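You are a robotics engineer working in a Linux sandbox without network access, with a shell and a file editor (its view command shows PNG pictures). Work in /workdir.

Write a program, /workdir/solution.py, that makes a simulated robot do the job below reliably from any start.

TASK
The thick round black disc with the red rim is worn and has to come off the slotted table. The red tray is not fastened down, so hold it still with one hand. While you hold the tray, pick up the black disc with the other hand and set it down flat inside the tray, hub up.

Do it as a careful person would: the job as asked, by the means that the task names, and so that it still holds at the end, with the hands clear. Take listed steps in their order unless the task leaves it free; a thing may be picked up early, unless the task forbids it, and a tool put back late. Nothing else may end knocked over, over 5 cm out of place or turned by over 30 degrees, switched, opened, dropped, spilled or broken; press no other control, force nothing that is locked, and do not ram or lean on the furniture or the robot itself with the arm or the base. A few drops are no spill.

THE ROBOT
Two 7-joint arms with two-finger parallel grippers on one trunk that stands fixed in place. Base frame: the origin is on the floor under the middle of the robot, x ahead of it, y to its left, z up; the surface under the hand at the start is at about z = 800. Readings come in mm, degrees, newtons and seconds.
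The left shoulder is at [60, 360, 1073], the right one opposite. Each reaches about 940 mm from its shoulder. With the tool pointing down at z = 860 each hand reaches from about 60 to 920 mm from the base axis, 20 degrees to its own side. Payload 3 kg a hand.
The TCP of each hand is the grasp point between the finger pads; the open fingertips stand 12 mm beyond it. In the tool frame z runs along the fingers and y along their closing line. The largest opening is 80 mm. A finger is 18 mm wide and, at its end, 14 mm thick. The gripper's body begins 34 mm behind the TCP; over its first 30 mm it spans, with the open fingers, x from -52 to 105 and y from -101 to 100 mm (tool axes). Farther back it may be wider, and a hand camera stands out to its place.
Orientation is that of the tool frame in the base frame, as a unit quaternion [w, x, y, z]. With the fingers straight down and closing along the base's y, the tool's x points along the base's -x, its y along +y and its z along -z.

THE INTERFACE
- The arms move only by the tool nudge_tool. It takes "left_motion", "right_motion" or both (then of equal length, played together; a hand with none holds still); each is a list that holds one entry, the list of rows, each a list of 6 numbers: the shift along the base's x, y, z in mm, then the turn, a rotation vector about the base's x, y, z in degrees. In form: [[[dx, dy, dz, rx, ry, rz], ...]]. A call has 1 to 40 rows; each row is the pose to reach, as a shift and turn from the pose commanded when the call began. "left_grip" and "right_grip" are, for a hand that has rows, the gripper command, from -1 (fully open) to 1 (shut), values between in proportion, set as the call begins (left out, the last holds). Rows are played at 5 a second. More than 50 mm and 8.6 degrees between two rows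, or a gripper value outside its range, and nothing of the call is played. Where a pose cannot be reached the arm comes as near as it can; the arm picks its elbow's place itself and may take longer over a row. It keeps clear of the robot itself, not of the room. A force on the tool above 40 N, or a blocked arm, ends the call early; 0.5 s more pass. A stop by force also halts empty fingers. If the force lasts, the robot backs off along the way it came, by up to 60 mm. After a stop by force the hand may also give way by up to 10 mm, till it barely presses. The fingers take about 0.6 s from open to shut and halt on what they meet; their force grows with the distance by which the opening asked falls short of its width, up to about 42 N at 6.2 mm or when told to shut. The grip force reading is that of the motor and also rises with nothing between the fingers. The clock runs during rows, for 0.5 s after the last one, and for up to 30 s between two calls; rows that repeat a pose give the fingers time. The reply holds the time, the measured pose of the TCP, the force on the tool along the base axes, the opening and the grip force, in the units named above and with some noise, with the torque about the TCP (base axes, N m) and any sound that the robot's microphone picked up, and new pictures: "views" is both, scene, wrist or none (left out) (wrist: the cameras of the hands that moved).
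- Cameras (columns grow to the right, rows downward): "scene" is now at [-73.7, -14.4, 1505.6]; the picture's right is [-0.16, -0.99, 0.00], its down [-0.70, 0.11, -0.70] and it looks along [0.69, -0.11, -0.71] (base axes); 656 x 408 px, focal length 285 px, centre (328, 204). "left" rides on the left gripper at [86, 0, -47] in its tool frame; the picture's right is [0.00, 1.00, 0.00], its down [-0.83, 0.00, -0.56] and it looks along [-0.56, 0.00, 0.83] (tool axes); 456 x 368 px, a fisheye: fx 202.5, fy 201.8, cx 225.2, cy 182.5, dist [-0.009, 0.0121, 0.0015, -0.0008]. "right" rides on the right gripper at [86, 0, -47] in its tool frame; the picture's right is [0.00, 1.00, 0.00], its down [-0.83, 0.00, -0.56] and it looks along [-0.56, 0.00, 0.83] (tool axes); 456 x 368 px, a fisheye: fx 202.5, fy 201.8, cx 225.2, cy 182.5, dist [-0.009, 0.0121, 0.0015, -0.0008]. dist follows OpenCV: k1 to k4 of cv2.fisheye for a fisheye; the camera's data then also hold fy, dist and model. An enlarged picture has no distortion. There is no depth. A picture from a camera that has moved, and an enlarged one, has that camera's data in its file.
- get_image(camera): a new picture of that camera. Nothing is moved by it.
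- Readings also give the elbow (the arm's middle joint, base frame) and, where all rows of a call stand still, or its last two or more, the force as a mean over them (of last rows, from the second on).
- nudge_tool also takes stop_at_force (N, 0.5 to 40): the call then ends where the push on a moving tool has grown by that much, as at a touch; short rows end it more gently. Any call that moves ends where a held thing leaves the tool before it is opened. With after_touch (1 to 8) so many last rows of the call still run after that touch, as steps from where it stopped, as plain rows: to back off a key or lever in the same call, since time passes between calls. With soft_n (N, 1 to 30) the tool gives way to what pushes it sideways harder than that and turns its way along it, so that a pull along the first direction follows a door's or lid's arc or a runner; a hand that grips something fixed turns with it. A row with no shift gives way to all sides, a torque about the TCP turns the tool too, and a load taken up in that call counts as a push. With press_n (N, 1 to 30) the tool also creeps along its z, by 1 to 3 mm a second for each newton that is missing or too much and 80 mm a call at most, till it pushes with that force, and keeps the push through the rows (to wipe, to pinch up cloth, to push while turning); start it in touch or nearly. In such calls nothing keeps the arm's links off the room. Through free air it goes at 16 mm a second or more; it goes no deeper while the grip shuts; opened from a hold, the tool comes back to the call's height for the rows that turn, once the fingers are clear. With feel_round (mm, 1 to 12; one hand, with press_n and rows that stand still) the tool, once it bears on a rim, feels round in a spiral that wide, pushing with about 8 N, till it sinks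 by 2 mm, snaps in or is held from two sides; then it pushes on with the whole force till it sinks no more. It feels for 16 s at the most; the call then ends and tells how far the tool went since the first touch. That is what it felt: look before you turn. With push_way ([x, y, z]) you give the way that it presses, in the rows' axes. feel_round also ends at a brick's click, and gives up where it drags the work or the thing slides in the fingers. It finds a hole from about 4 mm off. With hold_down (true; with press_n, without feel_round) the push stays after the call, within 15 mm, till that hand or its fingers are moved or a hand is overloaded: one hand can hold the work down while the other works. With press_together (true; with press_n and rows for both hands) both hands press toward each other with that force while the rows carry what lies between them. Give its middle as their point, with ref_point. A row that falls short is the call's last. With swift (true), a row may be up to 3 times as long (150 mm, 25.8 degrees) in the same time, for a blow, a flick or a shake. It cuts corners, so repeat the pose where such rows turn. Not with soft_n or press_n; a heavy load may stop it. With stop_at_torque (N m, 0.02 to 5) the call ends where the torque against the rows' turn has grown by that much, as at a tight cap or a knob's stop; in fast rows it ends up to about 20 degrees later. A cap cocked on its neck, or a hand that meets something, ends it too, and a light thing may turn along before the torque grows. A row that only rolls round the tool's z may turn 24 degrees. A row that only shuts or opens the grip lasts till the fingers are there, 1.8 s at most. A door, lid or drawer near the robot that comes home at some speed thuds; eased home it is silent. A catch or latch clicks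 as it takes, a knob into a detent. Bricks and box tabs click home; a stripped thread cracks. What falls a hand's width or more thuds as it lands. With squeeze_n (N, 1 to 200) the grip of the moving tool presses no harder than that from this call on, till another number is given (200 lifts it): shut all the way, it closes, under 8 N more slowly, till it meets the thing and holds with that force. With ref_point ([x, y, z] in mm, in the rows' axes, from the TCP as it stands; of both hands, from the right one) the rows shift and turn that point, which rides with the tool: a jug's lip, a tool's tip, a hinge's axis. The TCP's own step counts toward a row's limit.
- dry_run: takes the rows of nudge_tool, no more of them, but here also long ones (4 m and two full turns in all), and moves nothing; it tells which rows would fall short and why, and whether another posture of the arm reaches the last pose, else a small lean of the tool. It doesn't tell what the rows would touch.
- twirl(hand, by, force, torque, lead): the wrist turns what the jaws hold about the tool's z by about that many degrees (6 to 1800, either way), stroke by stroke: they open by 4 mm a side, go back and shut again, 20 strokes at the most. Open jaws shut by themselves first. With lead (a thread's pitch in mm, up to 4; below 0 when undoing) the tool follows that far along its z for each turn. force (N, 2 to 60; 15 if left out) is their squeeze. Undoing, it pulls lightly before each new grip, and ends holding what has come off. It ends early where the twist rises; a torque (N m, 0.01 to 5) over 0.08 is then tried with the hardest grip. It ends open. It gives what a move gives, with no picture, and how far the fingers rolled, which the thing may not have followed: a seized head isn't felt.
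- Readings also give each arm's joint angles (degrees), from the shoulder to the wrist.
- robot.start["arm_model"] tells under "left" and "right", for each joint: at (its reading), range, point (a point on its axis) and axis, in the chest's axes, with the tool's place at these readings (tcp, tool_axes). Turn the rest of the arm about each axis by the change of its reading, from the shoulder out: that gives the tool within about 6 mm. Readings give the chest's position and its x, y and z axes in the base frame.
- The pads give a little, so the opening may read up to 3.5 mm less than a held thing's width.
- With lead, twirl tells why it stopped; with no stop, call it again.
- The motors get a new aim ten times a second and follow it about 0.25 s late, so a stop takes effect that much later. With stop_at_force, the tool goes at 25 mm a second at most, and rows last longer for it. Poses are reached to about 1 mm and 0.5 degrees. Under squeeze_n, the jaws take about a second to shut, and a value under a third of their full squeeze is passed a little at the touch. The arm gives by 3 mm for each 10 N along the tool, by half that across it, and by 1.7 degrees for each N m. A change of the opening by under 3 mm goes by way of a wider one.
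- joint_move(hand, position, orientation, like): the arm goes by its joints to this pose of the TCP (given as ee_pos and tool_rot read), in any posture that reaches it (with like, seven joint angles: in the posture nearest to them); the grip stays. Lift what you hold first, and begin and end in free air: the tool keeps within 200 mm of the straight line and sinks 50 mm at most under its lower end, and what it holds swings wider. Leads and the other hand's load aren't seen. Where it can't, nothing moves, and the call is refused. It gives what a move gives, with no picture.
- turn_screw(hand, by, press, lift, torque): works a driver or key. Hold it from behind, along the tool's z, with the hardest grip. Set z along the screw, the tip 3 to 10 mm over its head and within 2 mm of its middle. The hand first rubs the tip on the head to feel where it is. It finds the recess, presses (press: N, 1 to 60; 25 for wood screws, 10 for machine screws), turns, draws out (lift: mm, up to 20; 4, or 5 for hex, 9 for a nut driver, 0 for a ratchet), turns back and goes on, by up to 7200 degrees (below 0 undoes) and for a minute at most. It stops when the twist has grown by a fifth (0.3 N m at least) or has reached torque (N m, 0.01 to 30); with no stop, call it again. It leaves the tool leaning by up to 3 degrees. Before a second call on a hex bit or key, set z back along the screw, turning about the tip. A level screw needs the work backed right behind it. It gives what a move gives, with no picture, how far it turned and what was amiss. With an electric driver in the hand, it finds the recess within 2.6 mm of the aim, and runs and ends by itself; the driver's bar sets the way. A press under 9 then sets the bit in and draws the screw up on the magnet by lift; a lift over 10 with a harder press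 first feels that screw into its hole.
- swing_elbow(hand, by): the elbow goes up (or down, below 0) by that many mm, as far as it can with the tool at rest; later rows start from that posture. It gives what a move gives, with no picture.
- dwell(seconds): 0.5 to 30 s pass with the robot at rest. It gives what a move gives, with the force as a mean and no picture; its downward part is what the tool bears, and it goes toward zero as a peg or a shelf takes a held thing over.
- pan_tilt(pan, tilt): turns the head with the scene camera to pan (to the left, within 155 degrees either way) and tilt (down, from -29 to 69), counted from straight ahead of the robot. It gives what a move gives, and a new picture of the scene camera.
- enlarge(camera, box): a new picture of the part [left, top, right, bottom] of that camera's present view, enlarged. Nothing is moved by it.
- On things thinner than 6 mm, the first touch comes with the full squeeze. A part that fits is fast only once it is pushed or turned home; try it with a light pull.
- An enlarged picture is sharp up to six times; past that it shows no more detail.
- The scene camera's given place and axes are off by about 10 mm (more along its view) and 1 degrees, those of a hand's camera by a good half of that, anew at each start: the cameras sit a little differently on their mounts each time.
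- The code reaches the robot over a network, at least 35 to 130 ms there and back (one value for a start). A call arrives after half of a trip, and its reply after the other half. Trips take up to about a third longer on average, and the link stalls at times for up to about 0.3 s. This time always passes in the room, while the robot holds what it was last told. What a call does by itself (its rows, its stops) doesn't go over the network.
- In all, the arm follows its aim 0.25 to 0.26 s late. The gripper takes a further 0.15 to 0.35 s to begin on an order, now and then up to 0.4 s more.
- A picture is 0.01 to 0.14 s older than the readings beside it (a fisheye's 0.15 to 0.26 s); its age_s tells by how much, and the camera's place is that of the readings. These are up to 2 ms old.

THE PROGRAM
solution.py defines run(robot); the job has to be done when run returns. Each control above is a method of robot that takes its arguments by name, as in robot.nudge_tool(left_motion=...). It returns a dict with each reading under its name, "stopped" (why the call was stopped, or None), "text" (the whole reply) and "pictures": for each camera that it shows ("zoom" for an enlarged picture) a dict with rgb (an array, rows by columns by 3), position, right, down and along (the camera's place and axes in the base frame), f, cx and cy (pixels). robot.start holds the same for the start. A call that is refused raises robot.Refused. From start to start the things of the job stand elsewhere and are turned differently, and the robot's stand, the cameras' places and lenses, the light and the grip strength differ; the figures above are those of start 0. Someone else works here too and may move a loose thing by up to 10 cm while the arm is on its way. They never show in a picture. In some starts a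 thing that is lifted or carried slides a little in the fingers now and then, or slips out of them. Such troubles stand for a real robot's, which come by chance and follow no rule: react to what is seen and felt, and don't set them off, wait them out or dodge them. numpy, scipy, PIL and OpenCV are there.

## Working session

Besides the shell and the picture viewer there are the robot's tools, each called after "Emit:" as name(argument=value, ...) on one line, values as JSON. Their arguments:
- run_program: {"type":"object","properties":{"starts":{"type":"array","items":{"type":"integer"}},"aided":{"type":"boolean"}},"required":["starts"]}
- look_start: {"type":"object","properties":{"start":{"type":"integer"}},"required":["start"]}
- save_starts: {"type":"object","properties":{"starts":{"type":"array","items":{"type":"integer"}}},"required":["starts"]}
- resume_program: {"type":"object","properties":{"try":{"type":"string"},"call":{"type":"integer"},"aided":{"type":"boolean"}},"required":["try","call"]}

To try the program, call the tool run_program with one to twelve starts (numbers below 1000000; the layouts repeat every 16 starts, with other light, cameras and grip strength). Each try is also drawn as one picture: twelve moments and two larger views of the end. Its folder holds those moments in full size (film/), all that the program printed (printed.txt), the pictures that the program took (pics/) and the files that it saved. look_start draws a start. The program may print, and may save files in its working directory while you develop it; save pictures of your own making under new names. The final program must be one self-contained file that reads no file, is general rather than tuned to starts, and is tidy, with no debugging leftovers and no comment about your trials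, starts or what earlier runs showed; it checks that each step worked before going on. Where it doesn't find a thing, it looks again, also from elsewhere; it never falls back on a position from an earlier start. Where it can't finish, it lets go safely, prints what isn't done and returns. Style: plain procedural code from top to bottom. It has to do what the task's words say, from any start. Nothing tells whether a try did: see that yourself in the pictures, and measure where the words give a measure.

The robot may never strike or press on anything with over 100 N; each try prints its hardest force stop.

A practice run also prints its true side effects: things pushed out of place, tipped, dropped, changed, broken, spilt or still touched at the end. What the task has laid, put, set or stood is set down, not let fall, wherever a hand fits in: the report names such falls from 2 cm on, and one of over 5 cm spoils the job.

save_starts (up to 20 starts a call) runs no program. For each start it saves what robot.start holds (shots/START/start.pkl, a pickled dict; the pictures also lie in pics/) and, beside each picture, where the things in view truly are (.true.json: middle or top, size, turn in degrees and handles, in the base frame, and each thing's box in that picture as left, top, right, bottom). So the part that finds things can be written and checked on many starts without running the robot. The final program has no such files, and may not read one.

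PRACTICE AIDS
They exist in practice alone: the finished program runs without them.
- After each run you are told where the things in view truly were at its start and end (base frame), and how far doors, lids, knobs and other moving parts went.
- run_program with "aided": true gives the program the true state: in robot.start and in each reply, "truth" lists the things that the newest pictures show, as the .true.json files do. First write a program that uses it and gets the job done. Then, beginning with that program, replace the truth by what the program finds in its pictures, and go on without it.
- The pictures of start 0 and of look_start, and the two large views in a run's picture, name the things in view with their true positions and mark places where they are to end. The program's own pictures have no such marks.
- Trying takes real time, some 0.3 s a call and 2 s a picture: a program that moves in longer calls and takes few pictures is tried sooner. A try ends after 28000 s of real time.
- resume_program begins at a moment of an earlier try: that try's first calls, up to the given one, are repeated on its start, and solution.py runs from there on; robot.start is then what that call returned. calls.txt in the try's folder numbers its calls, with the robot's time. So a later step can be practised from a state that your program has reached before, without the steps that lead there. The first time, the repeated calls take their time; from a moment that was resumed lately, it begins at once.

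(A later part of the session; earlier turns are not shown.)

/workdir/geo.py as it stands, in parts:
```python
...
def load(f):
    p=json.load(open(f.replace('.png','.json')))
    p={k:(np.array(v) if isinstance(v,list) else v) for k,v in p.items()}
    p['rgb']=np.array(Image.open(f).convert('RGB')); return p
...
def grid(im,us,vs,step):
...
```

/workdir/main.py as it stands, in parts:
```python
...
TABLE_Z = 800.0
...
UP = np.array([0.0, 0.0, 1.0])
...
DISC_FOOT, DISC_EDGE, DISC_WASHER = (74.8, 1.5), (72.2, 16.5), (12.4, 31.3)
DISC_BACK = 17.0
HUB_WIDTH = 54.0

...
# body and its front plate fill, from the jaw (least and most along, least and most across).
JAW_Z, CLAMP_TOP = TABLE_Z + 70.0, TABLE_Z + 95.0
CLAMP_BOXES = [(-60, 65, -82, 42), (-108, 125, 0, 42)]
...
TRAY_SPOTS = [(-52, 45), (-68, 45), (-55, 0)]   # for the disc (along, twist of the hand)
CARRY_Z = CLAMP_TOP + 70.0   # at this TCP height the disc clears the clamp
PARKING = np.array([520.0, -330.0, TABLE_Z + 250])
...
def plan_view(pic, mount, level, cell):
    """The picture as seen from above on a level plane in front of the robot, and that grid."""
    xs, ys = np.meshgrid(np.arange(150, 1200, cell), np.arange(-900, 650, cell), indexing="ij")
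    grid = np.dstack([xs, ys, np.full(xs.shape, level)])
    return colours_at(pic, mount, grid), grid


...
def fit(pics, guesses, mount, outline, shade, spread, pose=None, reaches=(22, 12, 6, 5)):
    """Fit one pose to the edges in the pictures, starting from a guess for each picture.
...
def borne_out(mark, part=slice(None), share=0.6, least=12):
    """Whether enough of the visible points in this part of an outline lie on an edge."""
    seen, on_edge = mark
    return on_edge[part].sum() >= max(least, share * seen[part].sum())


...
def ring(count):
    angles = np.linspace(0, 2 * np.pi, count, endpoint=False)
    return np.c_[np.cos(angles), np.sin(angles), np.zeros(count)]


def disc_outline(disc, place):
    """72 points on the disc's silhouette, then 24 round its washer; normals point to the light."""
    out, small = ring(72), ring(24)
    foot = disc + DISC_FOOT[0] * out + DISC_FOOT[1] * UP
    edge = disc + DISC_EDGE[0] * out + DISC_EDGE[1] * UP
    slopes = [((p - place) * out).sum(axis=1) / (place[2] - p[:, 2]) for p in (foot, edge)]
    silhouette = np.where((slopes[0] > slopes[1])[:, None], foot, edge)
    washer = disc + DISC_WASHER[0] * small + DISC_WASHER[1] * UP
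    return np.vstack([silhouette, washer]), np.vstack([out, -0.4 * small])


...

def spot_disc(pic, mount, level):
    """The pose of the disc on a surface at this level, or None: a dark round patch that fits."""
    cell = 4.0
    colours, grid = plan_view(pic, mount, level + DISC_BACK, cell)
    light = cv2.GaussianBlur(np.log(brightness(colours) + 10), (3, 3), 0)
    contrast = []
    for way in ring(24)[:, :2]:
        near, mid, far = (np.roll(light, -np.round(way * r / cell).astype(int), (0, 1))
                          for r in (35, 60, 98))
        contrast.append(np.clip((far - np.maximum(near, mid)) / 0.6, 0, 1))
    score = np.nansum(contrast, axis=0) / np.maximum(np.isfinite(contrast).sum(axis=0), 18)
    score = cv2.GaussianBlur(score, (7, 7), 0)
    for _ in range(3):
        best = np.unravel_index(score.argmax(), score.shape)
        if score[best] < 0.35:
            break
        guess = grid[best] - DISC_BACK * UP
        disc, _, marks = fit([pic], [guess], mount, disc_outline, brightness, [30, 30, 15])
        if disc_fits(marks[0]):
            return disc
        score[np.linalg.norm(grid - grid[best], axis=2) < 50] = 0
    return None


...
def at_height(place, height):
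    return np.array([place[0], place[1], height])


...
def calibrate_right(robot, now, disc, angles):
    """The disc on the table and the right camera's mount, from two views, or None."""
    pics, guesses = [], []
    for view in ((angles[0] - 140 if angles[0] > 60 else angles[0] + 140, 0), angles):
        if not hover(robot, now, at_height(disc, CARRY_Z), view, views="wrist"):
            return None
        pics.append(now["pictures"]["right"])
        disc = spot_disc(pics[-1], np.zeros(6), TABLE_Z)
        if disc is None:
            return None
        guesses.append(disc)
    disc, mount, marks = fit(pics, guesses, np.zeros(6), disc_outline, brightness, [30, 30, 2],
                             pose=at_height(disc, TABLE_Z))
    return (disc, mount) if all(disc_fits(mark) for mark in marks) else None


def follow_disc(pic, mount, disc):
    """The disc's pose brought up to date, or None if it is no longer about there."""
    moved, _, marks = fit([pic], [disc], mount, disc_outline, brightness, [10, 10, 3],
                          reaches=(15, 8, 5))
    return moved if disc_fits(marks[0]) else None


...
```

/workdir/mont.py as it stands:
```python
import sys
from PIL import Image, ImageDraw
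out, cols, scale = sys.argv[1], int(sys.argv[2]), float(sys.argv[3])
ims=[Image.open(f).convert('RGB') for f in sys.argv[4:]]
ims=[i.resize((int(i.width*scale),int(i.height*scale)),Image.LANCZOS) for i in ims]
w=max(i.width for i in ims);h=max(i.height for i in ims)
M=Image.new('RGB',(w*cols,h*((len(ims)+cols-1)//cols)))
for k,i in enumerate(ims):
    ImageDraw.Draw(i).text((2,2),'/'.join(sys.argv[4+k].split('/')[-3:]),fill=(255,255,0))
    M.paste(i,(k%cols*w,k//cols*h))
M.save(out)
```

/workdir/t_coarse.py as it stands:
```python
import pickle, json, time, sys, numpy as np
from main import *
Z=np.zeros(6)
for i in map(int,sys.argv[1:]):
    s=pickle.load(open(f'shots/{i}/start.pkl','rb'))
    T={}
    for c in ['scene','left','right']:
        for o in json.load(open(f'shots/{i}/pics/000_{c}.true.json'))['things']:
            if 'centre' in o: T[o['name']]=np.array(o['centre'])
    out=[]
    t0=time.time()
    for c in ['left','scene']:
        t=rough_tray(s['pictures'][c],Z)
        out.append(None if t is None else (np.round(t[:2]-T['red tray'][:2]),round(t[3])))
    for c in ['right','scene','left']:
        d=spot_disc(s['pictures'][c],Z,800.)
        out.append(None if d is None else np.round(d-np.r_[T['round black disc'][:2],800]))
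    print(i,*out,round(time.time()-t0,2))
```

Emit:
run_program(starts=[16,17,2,19,4,5,6,7,24,9,10,27], aided=true)

```text
start 16: the program ran to its end; ended at 103 s after 39 calls; force stops 0; side effects: none; picture: runs/012_start16/film.png
truly, at the start (base frame, mm): red tray middle [649.0, -19.0, 717.0], turned 137.0 degrees; round black disc middle [640.0, -503.0, 821.0], turned -140.0 degrees; red tray top [649.0, -19.0, 684.0], turned 137.0 degrees; worn sanding disc middle [640.0, -503.0, 800.0], turned -95.0 degrees; blue clamp jaw middle [715.0, -149.0, 867.0], slid to 0.0 (shut 0.0, open 5.0)
truly, at the end (base frame, mm): red tray middle [650.0, -18.0, 717.0], turned 137.0 degrees; round black disc middle [609.0, -49.0, 705.0], turned -117.0 degrees; red tray top [650.0, -18.0, 684.0], turned 137.0 degrees; blue clamp jaw middle [715.0, -149.0, 867.0], slid to 0.0 (shut 0.0, open 5.0); grey stacking crate middle [650.0, -20.0, 570.0], turned 137.0 degrees
truly, parts that move: blue clamp jaw slides from 0 (shut) to 5 (open) mm: 0 at the start, 0 to 0 on the way, 0 at the end
DROP at (-170, -230) -> [([-274.0, -252.0], 821.0, 0)]
The disc slipped out of the fingers.
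Done: the disc lies in the tray, hub up.

start 17: the program ran to its end; ended at 104 s after 39 calls; force stops 0; side effects: none; picture: runs/012_start17/film.png
truly, at the start (base frame, mm): red tray middle [578.0, 52.0, 717.0], turned 137.0 degrees; round black disc middle [698.0, -278.0, 821.0], turned 18.0 degrees; red tray top [578.0, 52.0, 684.0], turned 137.0 degrees; worn sanding disc middle [698.0, -278.0, 800.0], turned 63.0 degrees; blue clamp jaw middle [644.0, -78.0, 867.0], slid to 0.0 (shut 0.0, open 5.0)
truly, at the end (base frame, mm): red tray middle [578.0, 50.0, 717.0], turned 137.0 degrees; round black disc middle [533.0, 21.0, 705.0], turned 31.0 degrees; red tray top [578.0, 50.0, 684.0], turned 137.0 degrees; blue clamp jaw middle [644.0, -78.0, 867.0], slid to 0.0 (shut 0.0, open 5.0); grey stacking crate middle [579.0, 51.0, 570.0], turned 137.0 degrees
truly, parts that move: blue clamp jaw slides from 0 (shut) to 5 (open) mm: 0 at the start, 0 to 0 on the way, 0 at the end
DROP at (-50, -275) -> [([-37.0, -364.0], 821.0, 0)]
The disc slipped out of the fingers.
Done: the disc lies in the tray, hub up.

start 2: the program ran to its end; ended at 104 s after 39 calls; force stops 0; side effects: none; picture: runs/012_start2/film.png
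truly, at the start (base frame, mm): red tray middle [649.0, 52.0, 717.0], turned 137.0 degrees; round black disc middle [751.0, -409.0, 821.0], turned 24.0 degrees; red tray top [649.0, 52.0, 684.0], turned 137.0 degrees; worn sanding disc middle [751.0, -409.0, 800.0], turned 69.0 degrees; blue clamp jaw middle [715.0, -78.0, 867.0], slid to 0.0 (shut 0.0, open 5.0)
truly, at the end (base frame, mm): red tray middle [649.0, 51.0, 717.0], turned 137.0 degrees; round black disc middle [606.0, 21.0, 705.0], turned 46.0 degrees; red tray top [649.0, 51.0, 684.0], turned 137.0 degrees; blue clamp jaw middle [715.0, -78.0, 867.0], slid to 0.0 (shut 0.0, open 5.0); grey stacking crate middle [650.0, 51.0, 570.0], turned 137.0 degrees
truly, parts that move: blue clamp jaw slides from 0 (shut) to 5 (open) mm: 0 at the start, 0 to 0 on the way, 0 at the end
DROP at (-130, -215) -> [([-287.0, -244.0], 821.0, 0)]
The disc slipped out of the fingers.
Done: the disc lies in the tray, hub up.

start 19: the program ran to its end; ended at 125 s after 49 calls; force stops 0; side effects: none; picture: runs/012_start19/film.png
truly, at the start (base frame, mm): red tray middle [614.0, 16.0, 717.0], turned 137.0 degrees; round black disc middle [820.0, -262.0, 821.0], turned -30.0 degrees; red tray top [614.0, 16.0, 684.0], turned 137.0 degrees; blue clamp jaw middle [679.0, -113.0, 867.0], slid to 0.0 (shut 0.0, open 5.0)
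truly, at the end (base frame, mm): red tray middle [614.0, 17.0, 717.0], turned 137.0 degrees; round black disc middle [573.0, -13.0, 705.0], turned -25.0 degrees; red tray top [614.0, 17.0, 684.0], turned 137.0 degrees; blue clamp jaw middle [679.0, -113.0, 867.0], slid to 0.0 (shut 0.0, open 5.0); grey stacking crate middle [614.0, 16.0, 570.0], turned 137.0 degrees
truly, parts that move: blue clamp jaw slides from 0 (shut) to 5 (open) mm: 0 at the start, 0 to 0 on the way, 0 at the end; magazine lid turns from 0 (shut) to 97 (open) degrees: -0 at the start, -0 to -0 on the way, -0 at the end
The disc slipped out of the fingers.
DROP at (-50, -245) -> [([-49.0, -350.0], 821.0, 0)]
The disc slipped out of the fingers.
Done: the disc lies in the tray, hub up.

start 4: the program ran to its end; ended at 109 s after 36 calls; force stops 0; side effects: none; picture: runs/012_start4/film.png
truly, at the start (base frame, mm): red tray middle [614.0, 87.0, 717.0], turned 137.0 degrees; round black disc middle [723.0, -257.0, 821.0], turned -29.0 degrees; red tray top [614.0, 87.0, 684.0], turned 137.0 degrees; blue clamp jaw middle [679.0, -43.0, 867.0], slid to 0.0 (shut 0.0, open 5.0); worn sanding disc middle [723.0, -257.0, 800.0], turned 16.0 degrees
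truly, at the end (base frame, mm): red tray middle [614.0, 88.0, 717.0], turned 137.0 degrees; round black disc middle [737.0, -94.0, 914.0], turned -29.0 degrees; red tray top [614.0, 88.0, 684.0], turned 137.0 degrees; worn sanding disc middle [736.0, -95.0, 894.0], turned 16.0 degrees; blue clamp jaw middle [679.0, -43.0, 867.0], slid to 0.0 (shut 0.0, open 5.0)
truly, parts that move: blue clamp jaw slides from 0 (shut) to 5 (open) mm: 0 at the start, 0 to 0 on the way, 0 at the end
DROP at (-50, -215) -> [([-49.0, -216.0], 914.0, 5)]
The disc slipped out of the fingers.
Not done: no disc lying flat and hub up was found.

start 5: the program ran to its end; ended at 114 s after 37 calls; force stops 0; side effects: none; picture: runs/012_start5/film.png
truly, at the start (base frame, mm): red tray middle [578.0, 52.0, 717.0], turned 137.0 degrees; round black disc middle [821.0, -545.0, 821.0], turned -1.0 degrees; red tray top [578.0, 52.0, 684.0], turned 137.0 degrees; blue clamp jaw middle [644.0, -78.0, 867.0], slid to 0.0 (shut 0.0, open 5.0); worn sanding disc middle [821.0, -545.0, 800.0], turned 44.0 degrees
truly, at the end (base frame, mm): red tray middle [578.0, 51.0, 717.0], turned 137.0 degrees; round black disc middle [659.0, -92.0, 914.0], turned 0.0 degrees; red tray top [578.0, 51.0, 684.0], turned 137.0 degrees; worn sanding disc middle [660.0, -93.0, 894.0], turned 45.0 degrees; blue clamp jaw middle [644.0, -78.0, 867.0], slid to 0.0 (shut 0.0, open 5.0)
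truly, parts that move: blue clamp jaw slides from 0 (shut) to 5 (open) mm: 0 at the start, 0 to 0 on the way, 0 at the end; magazine lid turns from 0 (shut) to 97 (open) degrees: -0 at the start, -0 to -0 on the way, -0 at the end
DROP at (-50, -160) -> [([-50.0, -157.0], 914.0, 3)]
The disc slipped out of the fingers.
Not done: no disc lying flat and hub up was found.

start 6: the program ran to its end; ended at 108 s after 36 calls; force stops 0; side effects: none; picture: runs/012_start6/film.png
truly, at the start (base frame, mm): red tray middle [578.0, 52.0, 717.0], turned 137.0 degrees; round black disc middle [805.0, -324.0, 821.0], turned -115.0 degrees; red tray top [578.0, 52.0, 684.0], turned 137.0 degrees; blue clamp jaw middle [644.0, -78.0, 867.0], slid to 0.0 (shut 0.0, open 5.0)
truly, at the end (base frame, mm): red tray middle [579.0, 53.0, 717.0], turned 137.0 degrees; round black disc middle [633.0, -66.0, 910.0], turned -115.0 degrees; red tray top [579.0, 53.0, 684.0], turned 137.0 degrees; worn sanding disc middle [632.0, -65.0, 890.0], turned -70.0 degrees; blue clamp jaw middle [644.0, -78.0, 867.0], slid to 0.0 (shut 0.0, open 5.0)
truly, parts that move: blue clamp jaw slides from 0 (shut) to 5 (open) mm: 0 at the start, 0 to 0 on the way, 0 at the end; magazine lid turns from 0 (shut) to 97 (open) degrees: -0 at the start, -0 to -0 on the way, -0 at the end
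DROP at (-50, -120) -> [([-49.0, -122.0], 910.0, 2)]
The disc slipped out of the fingers.
Not done: no disc lying flat and hub up was found.

start 7: the program ran to its end; ended at 111 s after 36 calls; force stops 0; side effects: none; picture: runs/012_start7/film.png
truly, at the start (base frame, mm): red tray middle [614.0, 16.0, 717.0], turned 137.0 degrees; round black disc middle [806.0, -447.0, 821.0], turned -32.0 degrees; red tray top [614.0, 16.0, 684.0], turned 137.0 degrees; blue clamp jaw middle [679.0, -113.0, 867.0], slid to 0.0 (shut 0.0, open 5.0); worn sanding disc middle [806.0, -447.0, 800.0], turned 13.0 degrees
truly, at the end (base frame, mm): red tray middle [614.0, 17.0, 717.0], turned 137.0 degrees; round black disc middle [560.0, 0.0, 704.0], turned 118.0 degrees; red tray top [614.0, 17.0, 684.0], turned 137.0 degrees; blue clamp jaw middle [679.0, -113.0, 867.0], slid to 0.0 (shut 0.0, open 5.0); worn sanding disc middle [555.0, 4.0, 723.0], turned 74.0 degrees
truly, parts that move: blue clamp jaw slides from 0 (shut) to 5 (open) mm: 0 at the start, 0 to 0 on the way, 0 at the end; magazine lid turns from 0 (shut) to 97 (open) degrees: -0 at the start, -0 to -0 on the way, -0 at the end
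DROP at (-50, -95) -> [([-49.0, 29.0], 704.0, 161)]
The disc slipped out of the fingers.
Not done: no disc lying flat and hub up was found.

start 24: the program ran to its end; ended at 129 s after 46 calls; force stops 0; side effects: none; picture: runs/012_start24/film.png
truly, at the start (base frame, mm): red tray middle [578.0, 52.0, 717.0], turned 137.0 degrees; round black disc middle [728.0, -257.0, 821.0], turned -165.0 degrees; red tray top [578.0, 52.0, 684.0], turned 137.0 degrees; worn sanding disc middle [728.0, -257.0, 800.0], turned -120.0 degrees; blue clamp jaw middle [644.0, -78.0, 867.0], slid to 0.0 (shut 0.0, open 5.0)
truly, at the end (base frame, mm): red tray middle [579.0, 53.0, 717.0], turned 137.0 degrees; round black disc middle [527.0, 37.0, 704.0], turned -101.0 degrees; red tray top [579.0, 53.0, 684.0], turned 137.0 degrees; blue clamp jaw middle [644.0, -78.0, 867.0], slid to 0.0 (shut 0.0, open 5.0); worn sanding disc middle [521.0, 41.0, 723.0], turned -144.0 degrees
truly, parts that move: blue clamp jaw slides from 0 (shut) to 5 (open) mm: 0 at the start, 0 to 0 on the way, 0 at the end
The disc slipped out of the fingers.
DROP at (-50, -70) -> [([-47.0, 27.0], 704.0, 161)]
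The disc slipped out of the fingers.
Not done: no disc lying flat and hub up was found.

start 9: the program ran to its end; ended at 111 s after 36 calls; force stops 0; side effects: black disc was dropped, not set down; round black disc was let fall 23 cm into its place; picture: runs/012_start9/film.png
truly, at the start (base frame, mm): red tray middle [614.0, 87.0, 717.0], turned 137.0 degrees; round black disc middle [802.0, -290.0, 821.0], turned 156.0 degrees; red tray top [614.0, 87.0, 684.0], turned 137.0 degrees; blue clamp jaw middle [679.0, -43.0, 867.0], slid to 0.0 (shut 0.0, open 5.0); worn sanding disc middle [802.0, -290.0, 800.0], turned -159.0 degrees
truly, at the end (base frame, mm): red tray middle [615.0, 88.0, 717.0], turned 137.0 degrees; round black disc middle [554.0, 101.0, 704.0], turned -83.0 degrees; red tray top [615.0, 88.0, 684.0], turned 137.0 degrees; worn sanding disc middle [551.0, 107.0, 723.0], turned -128.0 degrees; blue clamp jaw middle [679.0, -43.0, 867.0], slid to 0.0 (shut 0.0, open 5.0)
truly, parts that move: blue clamp jaw slides from 0 (shut) to 5 (open) mm: 0 at the start, 0 to 0 on the way, 0 at the end; magazine lid turns from 0 (shut) to 97 (open) degrees: -0 at the start, -0 to -0 on the way, -0 at the end
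DROP at (-50, -45) -> [([-31.0, 58.0], 704.0, 161)]
The disc slipped out of the fingers.
Not done: no disc lying flat and hub up was found.

start 10: the program ran to its end; ended at 164 s after 60 calls; force stops 0; side effects: none; picture: runs/012_start10/film.png
truly, at the start (base frame, mm): red tray middle [614.0, 16.0, 717.0], turned 137.0 degrees; round black disc middle [701.0, -492.0, 821.0], turned -129.0 degrees; red tray top [614.0, 16.0, 684.0], turned 137.0 degrees; blue clamp jaw middle [679.0, -113.0, 867.0], slid to 0.0 (shut 0.0, open 5.0); worn sanding disc middle [701.0, -492.0, 800.0], turned -84.0 degrees
truly, at the end (base frame, mm): red tray middle [615.0, 19.0, 717.0], turned 137.0 degrees; round black disc middle [681.0, -173.0, 916.0], turned -129.0 degrees; red tray top [615.0, 19.0, 684.0], turned 137.0 degrees; worn sanding disc middle [681.0, -175.0, 896.0], turned -84.0 degrees; blue clamp jaw middle [679.0, -113.0, 867.0], slid to 0.0 (shut 0.0, open 5.0)
truly, parts that move: blue clamp jaw slides from 0 (shut) to 5 (open) mm: 0 at the start, 0 to 0 on the way, 0 at the end
DROP at (-100, -185) -> [([-97.0, -182.0], 916.0, 6)]
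The disc slipped out of the fingers.
Not done: no disc lying flat and hub up was found.

start 27: the program ran to its end; ended at 167 s after 70 calls; force stops 0; side effects: none; picture: runs/012_start27/film.png
truly, at the start (base frame, mm): red tray middle [614.0, 16.0, 717.0], turned 137.0 degrees; round black disc middle [543.0, -407.0, 821.0], turned 139.0 degrees; red tray top [614.0, 16.0, 684.0], turned 137.0 degrees; worn sanding disc middle [543.0, -407.0, 800.0], turned -176.0 degrees; blue clamp jaw middle [679.0, -113.0, 867.0], slid to 0.0 (shut 0.0, open 5.0)
truly, at the end (base frame, mm): red tray middle [614.0, 18.0, 717.0], turned 137.0 degrees; round black disc middle [569.0, -11.0, 705.0], turned -173.0 degrees; red tray top [614.0, 18.0, 684.0], turned 137.0 degrees; blue clamp jaw middle [679.0, -113.0, 867.0], slid to 0.0 (shut 0.0, open 5.0); worn sanding disc middle [569.0, -11.0, 685.0], turned -128.0 degrees; grey stacking crate middle [615.0, 17.0, 570.0], turned 137.0 degrees
truly, parts that move: blue clamp jaw slides from 0 (shut) to 5 (open) mm: 0 at the start, 0 to 0 on the way, 0 at the end
The disc slipped out of the fingers.
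DROP at (-150, -175) -> [([-268.0, -227.0], 821.0, 0)]
The disc slipped out of the fingers.
The disc slipped out of the fingers.
The disc slipped out of the fingers.
Done: the disc lies in the tray, hub up.
```

```bash
cd /workdir && sed -n '/carry_to_tray/,$p' runs/012_start5/log.txt | cut -c1-170 | head -50; ls runs/012_start5/pics | grep right.png | tr '\n' ' '; python3 mont.py v_top.png 4 0.8 $(ls runs/012_start5/pics/*right.png | tail -13 | head -8)
```

```text
000_right.png 011_right.png 012_right.png 014_right.png 015_right.png 018_right.png 021_right.png 028_right.png 031_right.png 032_right.png 034_right.png 035_right.png 037_right.png 038_right.png 040_right.png 041_right.png 043_right.png 044_right.png 046_right.png 047_right.png 
```

View /workdir/v_top.png

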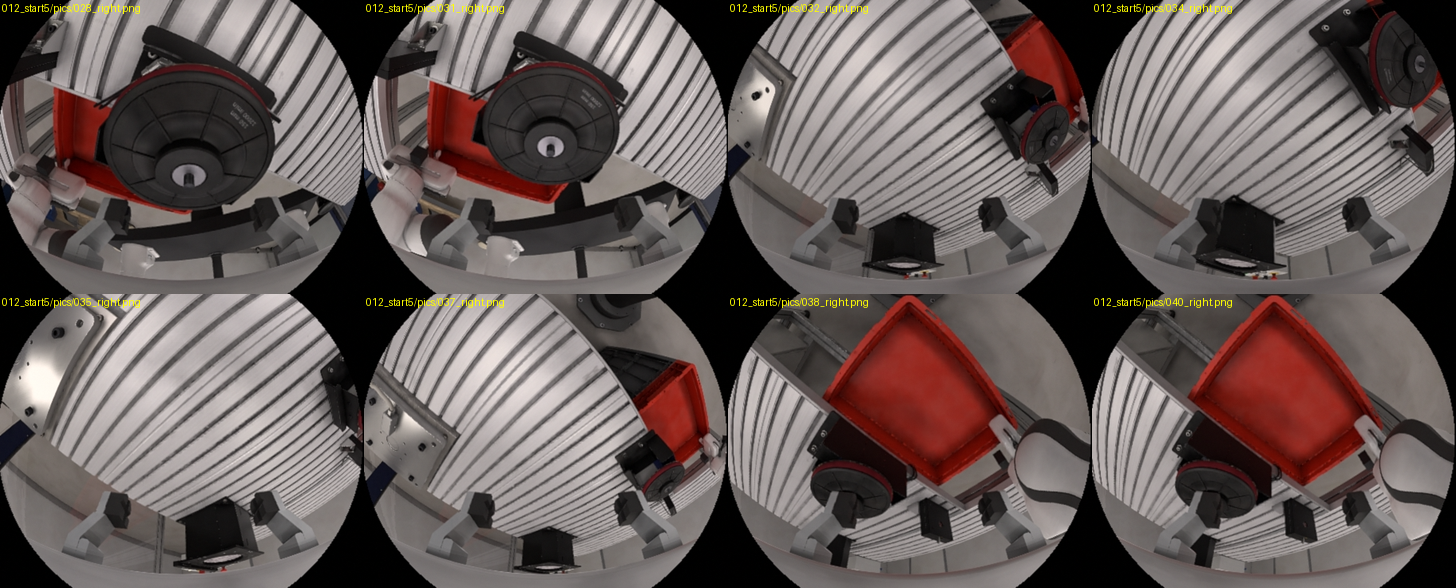

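```bash
cd /workdir && for k in 4 5 6 10; do echo "## $k"; grep -A12 "right .*op [78][0-9]\.[0-9] .*, 91[0-9]\.0\]" runs/012_start$k/log.txt | cut -c1-150 | head -16; done
```

```text
## 4
19 52.7 right [736.8, -95.8, 963.0] F [-0.04, 0.11, -0.3] op 80.0 0.1 [([737.0, -94.0, 914.0], 5)] 
20 54.6 right [736.8, -95.8, 963.0] F [0.0, -0.3, 0.17] op 80.0 0.1 [([737.0, -94.0, 914.0], 5)] 
21 56.0 right [737.4, -94.3, 1003.7] F [-0.21, 0.06, 0.28] op 80.0 0.1 [([737.0, -94.0, 914.0], 5)] 
22 57.2 right [737.4, -94.4, 1003.6] F [-0.05, 0.05, -0.03] op 80.0 0.0 [([737.0, -94.0, 914.0], 5)] 
     fit disc_outline [871.  168.9 826.1]  [(58, 18, 24, 0)]
     fit disc_outline [903.7 246.1 801.3]  [(59, 18, 24, 1)]
     fit disc_outline [580.6 -60.8 800.6]  [(60, 16, 24, 4)]
     fit disc_outline [407.9 -47.2 713.1]  [(39, 11, 0, 0)]
     fit disc_outline [568.  272.8 631.5]  [(54, 10, 10, 0)]
     fit disc_outline [1045.4  557.3  653.7]  [(72, 20, 24, 0)]
     fit disc_outline [733.6 -98.1 910.2]  [(66, 27, 24, 5)]
     fit disc_outline [685.  -75.6 895. ]  [(61, 18, 24, 2)]
     fit disc_outline [817.4  37.9 906.3]  [(46, 20, 17, 13)]
23 62.9 right [618.0, -380.0, 1079.0] F [-0.36, -0.28, 0.16] op 80.0 0.1 [([737.0, -94.0, 914.0], 5)] 
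     fit disc_outline [ 658.2 -104.1  781.9]  [(72, 20, 24, 0)]
     fit disc_outline [1228.7 -361.3  772.6]  [(72, 18, 24, 0)]
## 5
20 58.4 right [660.1, -93.3, 963.4] F [0.01, -0.05, -0.24] op 79.5 0.1 [([659.0, -92.0, 914.0], 3)] 
21 60.2 right [660.1, -93.3, 963.4] F [0.03, -0.06, 0.21] op 79.5 0.0 [([659.0, -92.0, 914.0], 3)] 
22 61.5 right [661.8, -94.0, 1004.4] F [-0.23, -0.06, 0.43] op 79.5 0.2 [([659.0, -92.0, 914.0], 3)] 
23 62.7 right [661.8, -94.0, 1004.2] F [-0.2, -0.22, -0.14] op 79.5 0.0 [([659.0, -92.0, 914.0], 3)] 
     fit disc_outline [681.7 -91.1 809.3]  [(72, 23, 24, 1)]
     fit disc_outline [ 443.5 -112.3  840.5]  [(44, 13, 0, 0)]
     fit disc_outline [ 644.7 -135.6  813.7]  [(72, 19, 24, 2)]
     fit disc_outline [598.4 340.3 725.8]  [(53, 15, 24, 2)]
     fit disc_outline [264.7 -63.3 697.8]  [(43, 11, 24, 0)]
     fit disc_outline [920.5 181.  663.4]  [(45, 16, 24, 5)]
     fit disc_outline [670.4 -94.8 896.9]  [(72, 41, 24, 5)]
     fit disc_outline [ 703.3 -131.9  879.2]  [(72, 23, 24, 12)]
24 68.7 right [620.9, -380.2, 1078.9] F [0.0, -0.36, -0.13] op 79.5 0.2 [([659.0, -92.0, 914.0], 3)] 
     fit disc_outline [ 623.1 -141.8  775.8]  [(72, 19, 24, 0)]
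     fit disc_outline [1056.3 -398.3  859. ]  [(72, 13, 24, 0)]
     fit disc_outline [ 654.9 -139.1  805.2]  [(72, 22, 24, 1)]
## 6
19 53.9 right [630.9, -65.1, 962.8] F [0.08, -0.04, -0.12] op 80.3 0.1 [([633.0, -66.0, 910.0], 2)] 
20 55.6 right [630.9, -65.0, 962.8] F [0.07, 0.04, 0.12] op 80.3 0.0 [([633.0, -66.0, 910.0], 2)] 
21 57.0 right [630.9, -65.5, 1002.4] F [-0.07, 0.06, 0.14] op 80.3 0.2 [([633.0, -66.0, 910.0], 2)] 
22 58.1 right [631.2, -65.6, 1003.5] F [-0.23, -0.16, 0.11] op 80.3 0.1 [([633.0, -66.0, 910.0], 2)] 
     fit disc_outline [650.6 -32.7 814.9]  [(72, 21, 24, 9)]
     fit disc_outline [636.  203.6 806.7]  [(63, 20, 24, 5)]
     fit disc_outline [381.9 -92.3 809.6]  [(45, 17, 0, 0)]
     fit disc_outline [291.9 -69.7 733.4]  [(47, 13, 18, 0)]
     fit disc_outline [586.2 479.2 628.5]  [(72, 21, 24, 0)]
     fit disc_outline [663.5 396.  709.9]  [(72, 21, 24, 4)]
     fit disc_outline [631.9 -65.7 889.8]  [(72, 39, 24, 24)]
     fit disc_outline [666.6 -90.2 886.2]  [(72, 24, 24, 12)]
     fit disc_outline [664.  -37.2 910.1]  [(66, 29, 24, 8)]
23 64.1 right [619.9, -379.2, 1079.5] F [-0.09, -0.03, 0.09] op 80.3 0.1 [([633.0, -66.0, 910.0], 2)] 
     fit disc_outline [ 617.8 -146.3  781.7]  [(72, 18, 24, 0)]
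     fit disc_outline [ 625.9 -112.6  798.9]  [(72, 24, 24, 1)]
## 10
19 55.0 right [679.8, -179.2, 965.1] F [-0.09, 0.05, -0.2] op 79.4 0.0 [([680.0, -177.0, 916.0], 6)] 
20 56.8 right [679.8, -179.1, 965.1] F [0.13, 0.28, 0.1] op 79.4 0.1 [([680.0, -177.0, 916.0], 6)] 
21 58.2 right [680.4, -179.0, 1003.8] F [0.01, 0.18, 0.17] op 79.4 0.1 [([680.0, -177.0, 916.0], 6)] 
22 59.4 right [680.4, -179.1, 1003.5] F [0.05, 0.02, 0.1] op 79.4 0.1 [([680.0, -177.0, 916.0], 6)] 
     fit disc_outline [ 401.2 -143.3  815.1]  [(49, 11, 24, 0)]
     fit disc_outline [697.  -55.7 803.6]  [(72, 17, 24, 14)]
     fit disc_outline [ 654.  -198.5  802.6]  [(72, 18, 24, 3)]
     fit disc_outline [659.7  69.2 685.3]  [(72, 15, 24, 0)]
     fit disc_outline [ 315.6 -107.6  690.7]  [(72, 13, 24, 0)]
     fit disc_outline [132.6 -29.2 623.7]  [(72, 13, 24, 0)]
     fit disc_outline [ 678.  -179.   891.1]  [(72, 44, 24, 10)]
== find_disc [ 678.  -179.   891.1]
== grip_angles [[159.18654891014853, 0.0], [136.68654891014853, 0.0], [181.68654891014853, 0.0], [114.18654891014853, 0.0]]
23 61.5 right [678.3, -179.8, 991.1] F [-0.54, -0.1, -0.46] op 79.4 0.1 [([680.0, -177.0, 916.0], 6)] 
24 63.4 right [676.9, -178.6, 965.6] F [-0.38, 0.18, -0.22] op 79.4 0.1 [([680.0, -177.0, 916.0], 6)] 
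     fit disc_outline [ 678.3 -179.3  891.1]  [(68, 43, 24, 12)]
```

```bash
cd /workdir && cp main.py main_v2.py && python3 - <<'E'
s=open('main.py').read()
a=s.index('def disc_outline('); b=s.index('def spot_disc(')
s=s[:a]+'''def disc_outline(pose, place):
    """72 points on the disc's silhouette, then 24 round its washer; normals point to the light.

    The pose's last two numbers tilt the disc about its hub.
    """
    out, small = ring(72), ring(24)
    tilt = Rotation.from_rotvec([*pose[3:], 0], degrees=True)
    foot, edge, washer = (
        pose[:3] + HUB_MIDDLE * UP + tilt.apply(radius * ways + (height - HUB_MIDDLE) * UP)
        for (radius, height), ways in ((DISC_FOOT, out), (DISC_EDGE, out), (DISC_WASHER, small)))
    slopes = [((p - place) * out).sum(axis=1) / (place[2] - p[:, 2]) for p in (foot, edge)]
    silhouette = np.where((slopes[0] > slopes[1])[:, None], foot, edge)
    return np.vstack([silhouette, washer]), np.vstack([out, -0.4 * small])


def disc_fits(mark):
    """Whether the silhouette and the washer both agree with a disc that lies hub up.

    Before a dark background less of the silhouette shows; then the washer has to be plain.
    """
    return any(borne_out(mark, slice(0, 72), outer, 20) and borne_out(mark, slice(72, 96), *inner)
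               for outer, inner in ((0.55, (0.4, 0)), (0.42, (0.8, 12))))


def fit_disc(pic, mount, guess, spread, reaches):
    """The place of a disc that lies about level and about where guessed, or None."""
    for tilt in (0, 4):
        pose, _, marks = fit([pic], [np.r_[guess, 0, 0]], mount, disc_outline, brightness,
                             [*spread, tilt, tilt], reaches=reaches)
        if disc_fits(marks[0]):
            return pose[:3]
    return None


'''+s[b:]
s=s.replace('''        guess = grid[best] - DISC_BACK * UP
        disc, _, marks = fit([pic], [guess], mount, disc_outline, brightness, [30, 30, 15])
        if disc_fits(marks[0]):
            return disc
''','''        disc = fit_disc(pic, mount, grid[best] - DISC_BACK * UP, [30, 30, 15], (22, 12, 6, 5))
        if disc is not None:
            return disc
''')
s=s.replace('''    moved, _, marks = fit([pic], [disc], mount, disc_outline, brightness, [10, 10, 3],
                          reaches=(15, 8, 5))
    return moved if disc_fits(marks[0]) else None
''','''    return fit_disc(pic, mount, disc, [10, 10, 3], (15, 8, 5))
''')
s=s.replace('''        guesses.append(disc)
    disc, mount, marks = fit(pics, guesses, np.zeros(6), disc_outline, brightness, [30, 30, 2],
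                             pose=at_height(disc, TABLE_Z))
    return (disc, mount) if''','''        guesses.append(np.r_[disc, 0, 0])
    pose, mount, marks = fit(pics, guesses, np.zeros(6), disc_outline, brightness,
                             [30, 30, 2, 0, 0], pose=np.r_[disc[:2], TABLE_Z, 0, 0])
    return (pose[:3], mount) if''')
s=s.replace('''DISC_BACK = 17.0
HUB_WIDTH = 54.0''','''DISC_BACK, HUB_MIDDLE, HUB_WIDTH = 17.0, 24.0, 54.0''')
open('main.py','w').write(s)
E
cat > t_top.py <<'E'
import glob, re, json, os, time, numpy as np, main
from geo import load
from main import *
_f=main.fit
def f(*a,**k):
    r=_f(*a,**k); s,e=r[2][0]
    if V: print('      ',np.round(r[0],1),s[:72].sum(),e[:72].sum(),s[72:].sum(),e[72:].sum())
    return r
main.fit=f
for k in (4,5,6,10):
    d=f'runs/012_start{k}'
    m=[l for l in open(d+'/log.txt') if 'disc_outline' in l and l.count('[')==3][0]
    mount=np.array(re.findall(r'\[([^\]]*)\]',m)[1].split(),float)
    print('start',k,mount)
    for fn in sorted(glob.glob(d+'/pics/*right.png'))[7:]:
        p=load(fn)
        if p['position'][2]<1060 and (k==10 or p['position'][2]>1040):
            V=(k!=10 and int(fn[-13:-10])<33); t=time.time()
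            r=spot_disc(p,mount,CLAMP_TOP)
            print(fn[-13:],np.round(p['position']),None if r is None else np.round(r,1),round(time.time()-t,2))
E
python3 t_top.py
```

```text
start 4 [-1.2  0.4  7.7 -0.1  0.3  0.2]
       [733.8 -97.9 909.9   0.    0. ] 66 27 24 5
       [ 729.3 -101.6  898.5    3.8  -10.3] 72 41 24 11
029_right.png [ 800. -154. 1051.] [ 729.3 -101.6  898.5] 0.2
045_right.png [ 463.   50. 1058.] None 0.69
start 5 [-7.7  1.3  2.9 -0.   0.1 -0.2]
       [670.3 -94.8 897.    0.    0. ] 72 43 24 4
       [667.5 -92.8 902.3  -3.   -6.1] 72 32 24 24
031_right.png [ 744. -123. 1051.] [667.5 -92.8 902.3] 0.23
start 6 [ 4.5 -8.  -1.   0.1 -0.3 -0. ]
       [632.  -65.6 889.8   0.    0. ] 72 40 24 24
029_right.png [ 710.  -96. 1050.] [632.  -65.6 889.8] 0.11
start 10 [  4.4   6.3 -11.1   0.6   0.2   0.3]
029_right.png [ 760. -208. 1051.] [ 679.8 -174.8  894.4] 0.16
032_right.png [ 756. -207. 1013.] [ 678.4 -179.3  891.2] 0.12
034_right.png [ 759. -207.  973.] [ 688.3 -166.7  909.5] 0.26
038_right.png [ 758. -208. 1013.] [ 680.  -174.2  894.9] 0.14
042_right.png [ 757. -207. 1013.] [ 680.  -174.2  894.8] 0.13
044_right.png [ 759. -206.  973.] [ 687.8 -166.2  909.1] 0.2
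048_right.png [ 760. -208. 1013.] [ 745.6 -226.2  884. ] 0.74
054_right.png [ 760. -204. 1013.] None 0.72
056_right.png [ 758. -204.  974.] None 0.29
060_right.png [ 758. -204. 1013.] None 0.88
```

```bash
cd /workdir && python3 - <<'E'
s=open('main.py').read()
s=s.replace('''    score = cv2.GaussianBlur(score, (7, 7), 0)
    for _ in range(3):
''','''    score = cv2.GaussianBlur(score, (7, 7), 0)
    washers, _ = plan_view(pic, mount, level + DISC_WASHER[1], cell)
    washers = cv2.GaussianBlur(np.nan_to_num(washers.min(axis=2)), (0, 0), 8 / cell)
    spread = [30, 30, 2 if mount.any() else 15]
    for _ in range(3):
''')
s=s.replace('''        disc = fit_disc(pic, mount, grid[best] - DISC_BACK * UP, [30, 30, 15], (22, 12, 6, 5))
        if disc is not None:
            return disc
        score[np.linalg.norm(grid - grid[best], axis=2) < 50] = 0
''','''        distance = np.linalg.norm(grid - grid[best], axis=2)
        middle = np.unravel_index((washers * (distance < 30)).argmax(), score.shape)
        disc = fit_disc(pic, mount, grid[middle] - DISC_BACK * UP, spread, (16, 9, 6, 5))
        if disc is not None:
            return disc
        score[distance < 50] = 0
''')
s=s.replace("JAW_Z, CLAMP_TOP = TABLE_Z + 70.0, TABLE_Z + 95.0","JAW_Z, CLAMP_TOP = TABLE_Z + 70.0, TABLE_Z + 93.0")
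s=s.replace("CARRY_Z = CLAMP_TOP + 70.0","CARRY_Z = CLAMP_TOP + 72.0")
open('main.py','w').write(s)
E
python3 t_top.py; python3 t_coarse.py $(seq 0 15); sed -i 's/from main import/from main_v2 import/' t_coarse.py; python3 t_coarse.py $(seq 0 15);  sed -i 's/from main_v2 import/from main import/' t_coarse.py
```

```text
start 4 [-1.2  0.4  7.7 -0.1  0.3  0.2]
       [736.1 -95.3 891.6   0.    0. ] 72 50 24 21
029_right.png [ 800. -154. 1051.] [736.1 -95.3 891.6] 0.17
045_right.png [ 463.   50. 1058.] None 0.78
start 5 [-7.7  1.3  2.9 -0.   0.1 -0.2]
       [670.2 -94.8 896.7   0.    0. ] 72 45 24 4
       [663.2 -91.4 896.1  -2.8  -4.4] 72 40 24 24
031_right.png [ 744. -123. 1051.] [663.2 -91.4 896.1] 0.3
start 6 [ 4.5 -8.  -1.   0.1 -0.3 -0. ]
       [632.  -65.6 890.    0.    0. ] 72 38 24 24
029_right.png [ 710.  -96. 1050.] [632.  -65.6 890. ] 0.15
start 10 [  4.4   6.3 -11.1   0.6   0.2   0.3]
029_right.png [ 760. -208. 1051.] [ 678.2 -178.8  891.5] 0.17
032_right.png [ 756. -207. 1013.] [ 678.5 -179.2  891.2] 0.18
034_right.png [ 759. -207.  973.] [ 678.9 -176.2  896.3] 0.22
038_right.png [ 758. -208. 1013.] [ 680.  -174.2  894.8] 0.23
042_right.png [ 757. -207. 1013.] [ 679.  -177.9  891.6] 0.17
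044_right.png [ 759. -206.  973.] [ 679.4 -174.5  896.3] 0.23
048_right.png [ 760. -208. 1013.] [ 678.7 -176.8  891.3] 0.17
054_right.png [ 760. -204. 1013.] [ 679.2 -176.4  891. ] 0.17
056_right.png [ 758. -204.  974.] [ 679.6 -173.3  896.7] 0.26
060_right.png [ 758. -204. 1013.] [ 680.6 -171.7  894.5] 0.22
0 (array([-5., 10.]), 138) (array([13., -2.]), 137) [-21.  -1.  14.] [17. -6. 10.] [10. -3. -5.] 0.39
1 (array([-9.,  1.]), 136) (array([ 9., -9.]), 136) [-2.  1.  4.] [ -7. -14.  33.] None 1.22
2 (array([-23.,  -0.]), 135) (array([-12.,  -8.]), 137) [-2.  2. -1.] [ 10. -12.   3.] [-13. -11.  -9.] 0.36
3 (array([-6., 10.]), 137) (array([-19.,   4.]), 137) [-2.  6.  4.] [-2.  2. -3.] None 1.05
4 (array([-5., 12.]), 137) (array([-16.,   1.]), 137) [-5.  1.  5.] [11.  2. -2.] None 1.2
5 (array([-16.,   8.]), 136) (array([-32.,   7.]), 137) None None None 2.18
6 (array([-0.,  1.]), 137) (array([-23.,  19.]), 135) [ 6. -8.  3.] [ -5.  10. -13.] None 0.99
7 (array([-15.,   6.]), 137) (array([-15.,  -9.]), 137) None [  6. -14.  -0.] None 1.92
8 (array([-0.,  2.]), 137) (array([-49.,  17.]), 135) [ 5.  3. -3.] [-20.   8. -17.] None 1.35
9 (array([-2., -1.]), 138) (array([-27.,   2.]), 138) [  2.   5. -11.] [ 3. -1. -5.] [ 6. -7. -5.] 0.93
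10 (array([-9.,  5.]), 137) (array([-17.,  -1.]), 137) [  1.  -7. -24.] [10. -4. -7.] None 1.25
11 (array([-8.,  3.]), 137) (array([-25.,   4.]), 137) [-11.   6.  -5.] [ 3. -3. -1.] None 1.09
12 (array([-8., -1.]), 136) (array([-34.,   3.]), 137) [ -6.   2. -10.] [-4. -7. -9.] None 1.1
13 (array([-6.,  8.]), 137) (array([-21.,   7.]), 137) [  0. -11.   0.] [ 14.  -1. -18.] None 1.06
14 (array([-8.,  5.]), 137) (array([-34., -12.]), 137) None [ -0. -25. -22.] None 2.01
15 (array([2., 4.]), 138) (array([-23.,  11.]), 137) [ 7.  8. -6.] [  5.   1. -10.] None 1.1
0 (array([-5., 10.]), 138) (array([13., -2.]), 137) [-21.  -1.  15.] [16. -4. 11.] None 0.48
1 (array([-9.,  1.]), 136) (array([ 9., -9.]), 136) [-2.  2.  4.] [ -6. -15.  32.] None 0.56
2 (array([-23.,  -0.]), 135) (array([-12.,  -8.]), 137) [-2.  2. -1.] [  7. -11.   5.] [-14. -10.  -8.] 0.26
3 (array([-6., 10.]), 137) (array([-19.,   4.]), 137) [-2.  6.  4.] [-2.  2. -3.] None 0.46
4 (array([-5., 12.]), 137) (array([-16.,   1.]), 137) [-5.  1.  5.] [13.  1. -4.] None 0.39
5 (array([-16.,   8.]), 136) (array([-32.,   7.]), 137) None None None 0.88
6 (array([-0.,  1.]), 137) (array([-23.,  19.]), 135) [ 5. -8.  4.] [ -9.  12. -10.] None 0.44
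7 (array([-15.,   6.]), 137) (array([-15.,  -9.]), 137) [13.  4. -8.] [  6. -14.  -0.] None 0.53
8 (array([-0.,  2.]), 137) (array([-49.,  17.]), 135) [ 5.  3. -3.] [-21.   9. -16.] None 0.58
9 (array([-2., -1.]), 138) (array([-27.,   2.]), 138) None None None 0.89
10 (array([-9.,  5.]), 137) (array([-17.,  -1.]), 137) [  1.  -7. -25.] [ 9. -4. -6.] None 0.53
11 (array([-8.,  3.]), 137) (array([-25.,   4.]), 137) [-11.   6.  -5.] [ 3. -2. -1.] None 0.51
12 (array([-8., -1.]), 136) (array([-34.,   3.]), 137) [ -6.   2. -10.] [-5. -7. -8.] None 0.48
13 (array([-6.,  8.]), 137) (array([-21.,   7.]), 137) [  0. -11.   0.] [ 14.  -1. -19.] None 0.42
14 (array([-8.,  5.]), 137) (array([-34., -12.]), 137) [ 9. -4. -1.] [  1. -25. -23.] None 0.45
15 (array([2., 4.]), 138) (array([-23.,  11.]), 137) [ 7.  8. -6.] [  5.   1. -10.] None 0.47
```

```bash
cd /workdir && cat > t_dbg.py <<'E'
import pickle, numpy as np, main, main_v2, sys
from PIL import Image
for M in (main, main_v2):
    def wrap(M):
        _f=M.fit
        def f(*a,**k):
            r=_f(*a,**k); s,e=r[2][0]
            print('      ',np.round(a[1][0][:3]),np.round(r[0],1),s[:72].sum(),e[:72].sum(),s[72:].sum(),e[72:].sum())
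            return r
        M.fit=f
    wrap(M)
ims=[]
for i in (7,14,9,5):
    s=pickle.load(open(f'shots/{i}/start.pkl','rb'))
    for M in (main, main_v2):
        print(i,M.__name__); M.spot_disc(s['pictures']['right'],np.zeros(6),800.)
    ims.append(s['pictures']['right']['rgb'])
Image.fromarray(np.hstack(ims)).save('v_dbg.png')
E
python3 t_dbg.py
```

```text
7 main
       [ 770. -412.  800.] [ 766.7 -411.6  802.1    0.     0. ] 61 18 24 5
       [ 770. -412.  800.] [ 747.4 -399.1  823.4   -1.6    9.6] 62 20 24 4
       [ 694. -156.  800.] [ 662.3 -171.9  840.2    0.     0. ] 72 25 24 15
       [ 694. -156.  800.] [ 663.4 -171.8  839.5   -4.1    5.2] 72 23 24 13
       [1194. -400.  800.] [1184.8 -398.7  806.5    0.     0. ] 72 15 24 0
       [1194. -400.  800.] [1087.5 -382.9  850.5   16.3    3.2] 57 24 24 0
7 main_v2
       [ 794. -428.  800.] [ 818.5 -443.3  792.1] 52 48 0 0
14 main
       [ 638. -200.  800.] [ 603.4 -234.5  853.1    0.     0. ] 72 26 24 0
       [ 638. -200.  800.] [ 608.2 -217.8  835.5   -2.    -9. ] 72 34 24 1
       [ 766. -492.  800.] [ 741.3 -480.8  816.9    0.     0. ] 59 18 24 4
       [ 766. -492.  800.] [ 715.4 -476.1  845.8   -8.4    4.2] 57 19 24 2
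       [1134. -428.  800.] [1037.1 -436.8  851.7    0.     0. ] 37 14 0 0
       [1134. -428.  800.] [1008.8 -428.7  853.9   -3.6    8.5] 49 26 0 0
14 main_v2
       [ 662. -184.  800.] [ 668.3 -180.8  795.9] 72 18 24 0
       [ 758. -520.  800.] [ 778.8 -529.   799.4] 50 45 0 0
9 main
       [ 782. -284.  800.] [ 803.5 -285.8  789.     0.     0. ] 72 65 24 6
       [ 782. -284.  800.] [ 8.036e+02 -2.853e+02  7.891e+02 -1.000e+00  1.000e-01] 72 68 24 11
9 main_v2
       [ 778. -292.  800.] [ 803.7 -285.9  788.9] 72 66 24 6
       [ 646. -116.  800.] [ 650.  -112.   808.6] 53 17 24 0
       [ 430. -172.  800.] [ 427.2 -161.8  797.7] 72 18 24 0
5 main
       [ 602. -156.  800.] [ 621.5 -141.5  797.3    0.     0. ] 72 15 24 0
       [ 602. -156.  800.] [ 620.9 -145.7  803.5    3.8    1.2] 69 24 24 0
       [ 374. -196.  800.] [ 377.6 -222.8  840.1    0.     0. ] 40 17 24 6
       [ 374. -196.  800.] [ 378.5 -226.7  839.    -9.9  -11.1] 43 15 24 5
       [666. -88. 800.] [ 623.2 -139.5  839.9    0.     0. ] 48 11 21 11
       [666. -88. 800.] [ 623.2 -139.1  839.2    1.     4.2] 48 12 21 12
5 main_v2
       [ 618. -132.  800.] [ 624.1 -140.6  802.1] 63 26 24 0
       [ 402. -204.  800.] [ 394.3 -199.3  801.6] 54 20 24 6
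       [642. -88. 800.] [ 619.6 -140.9  833.1] 51 16 24 3
```

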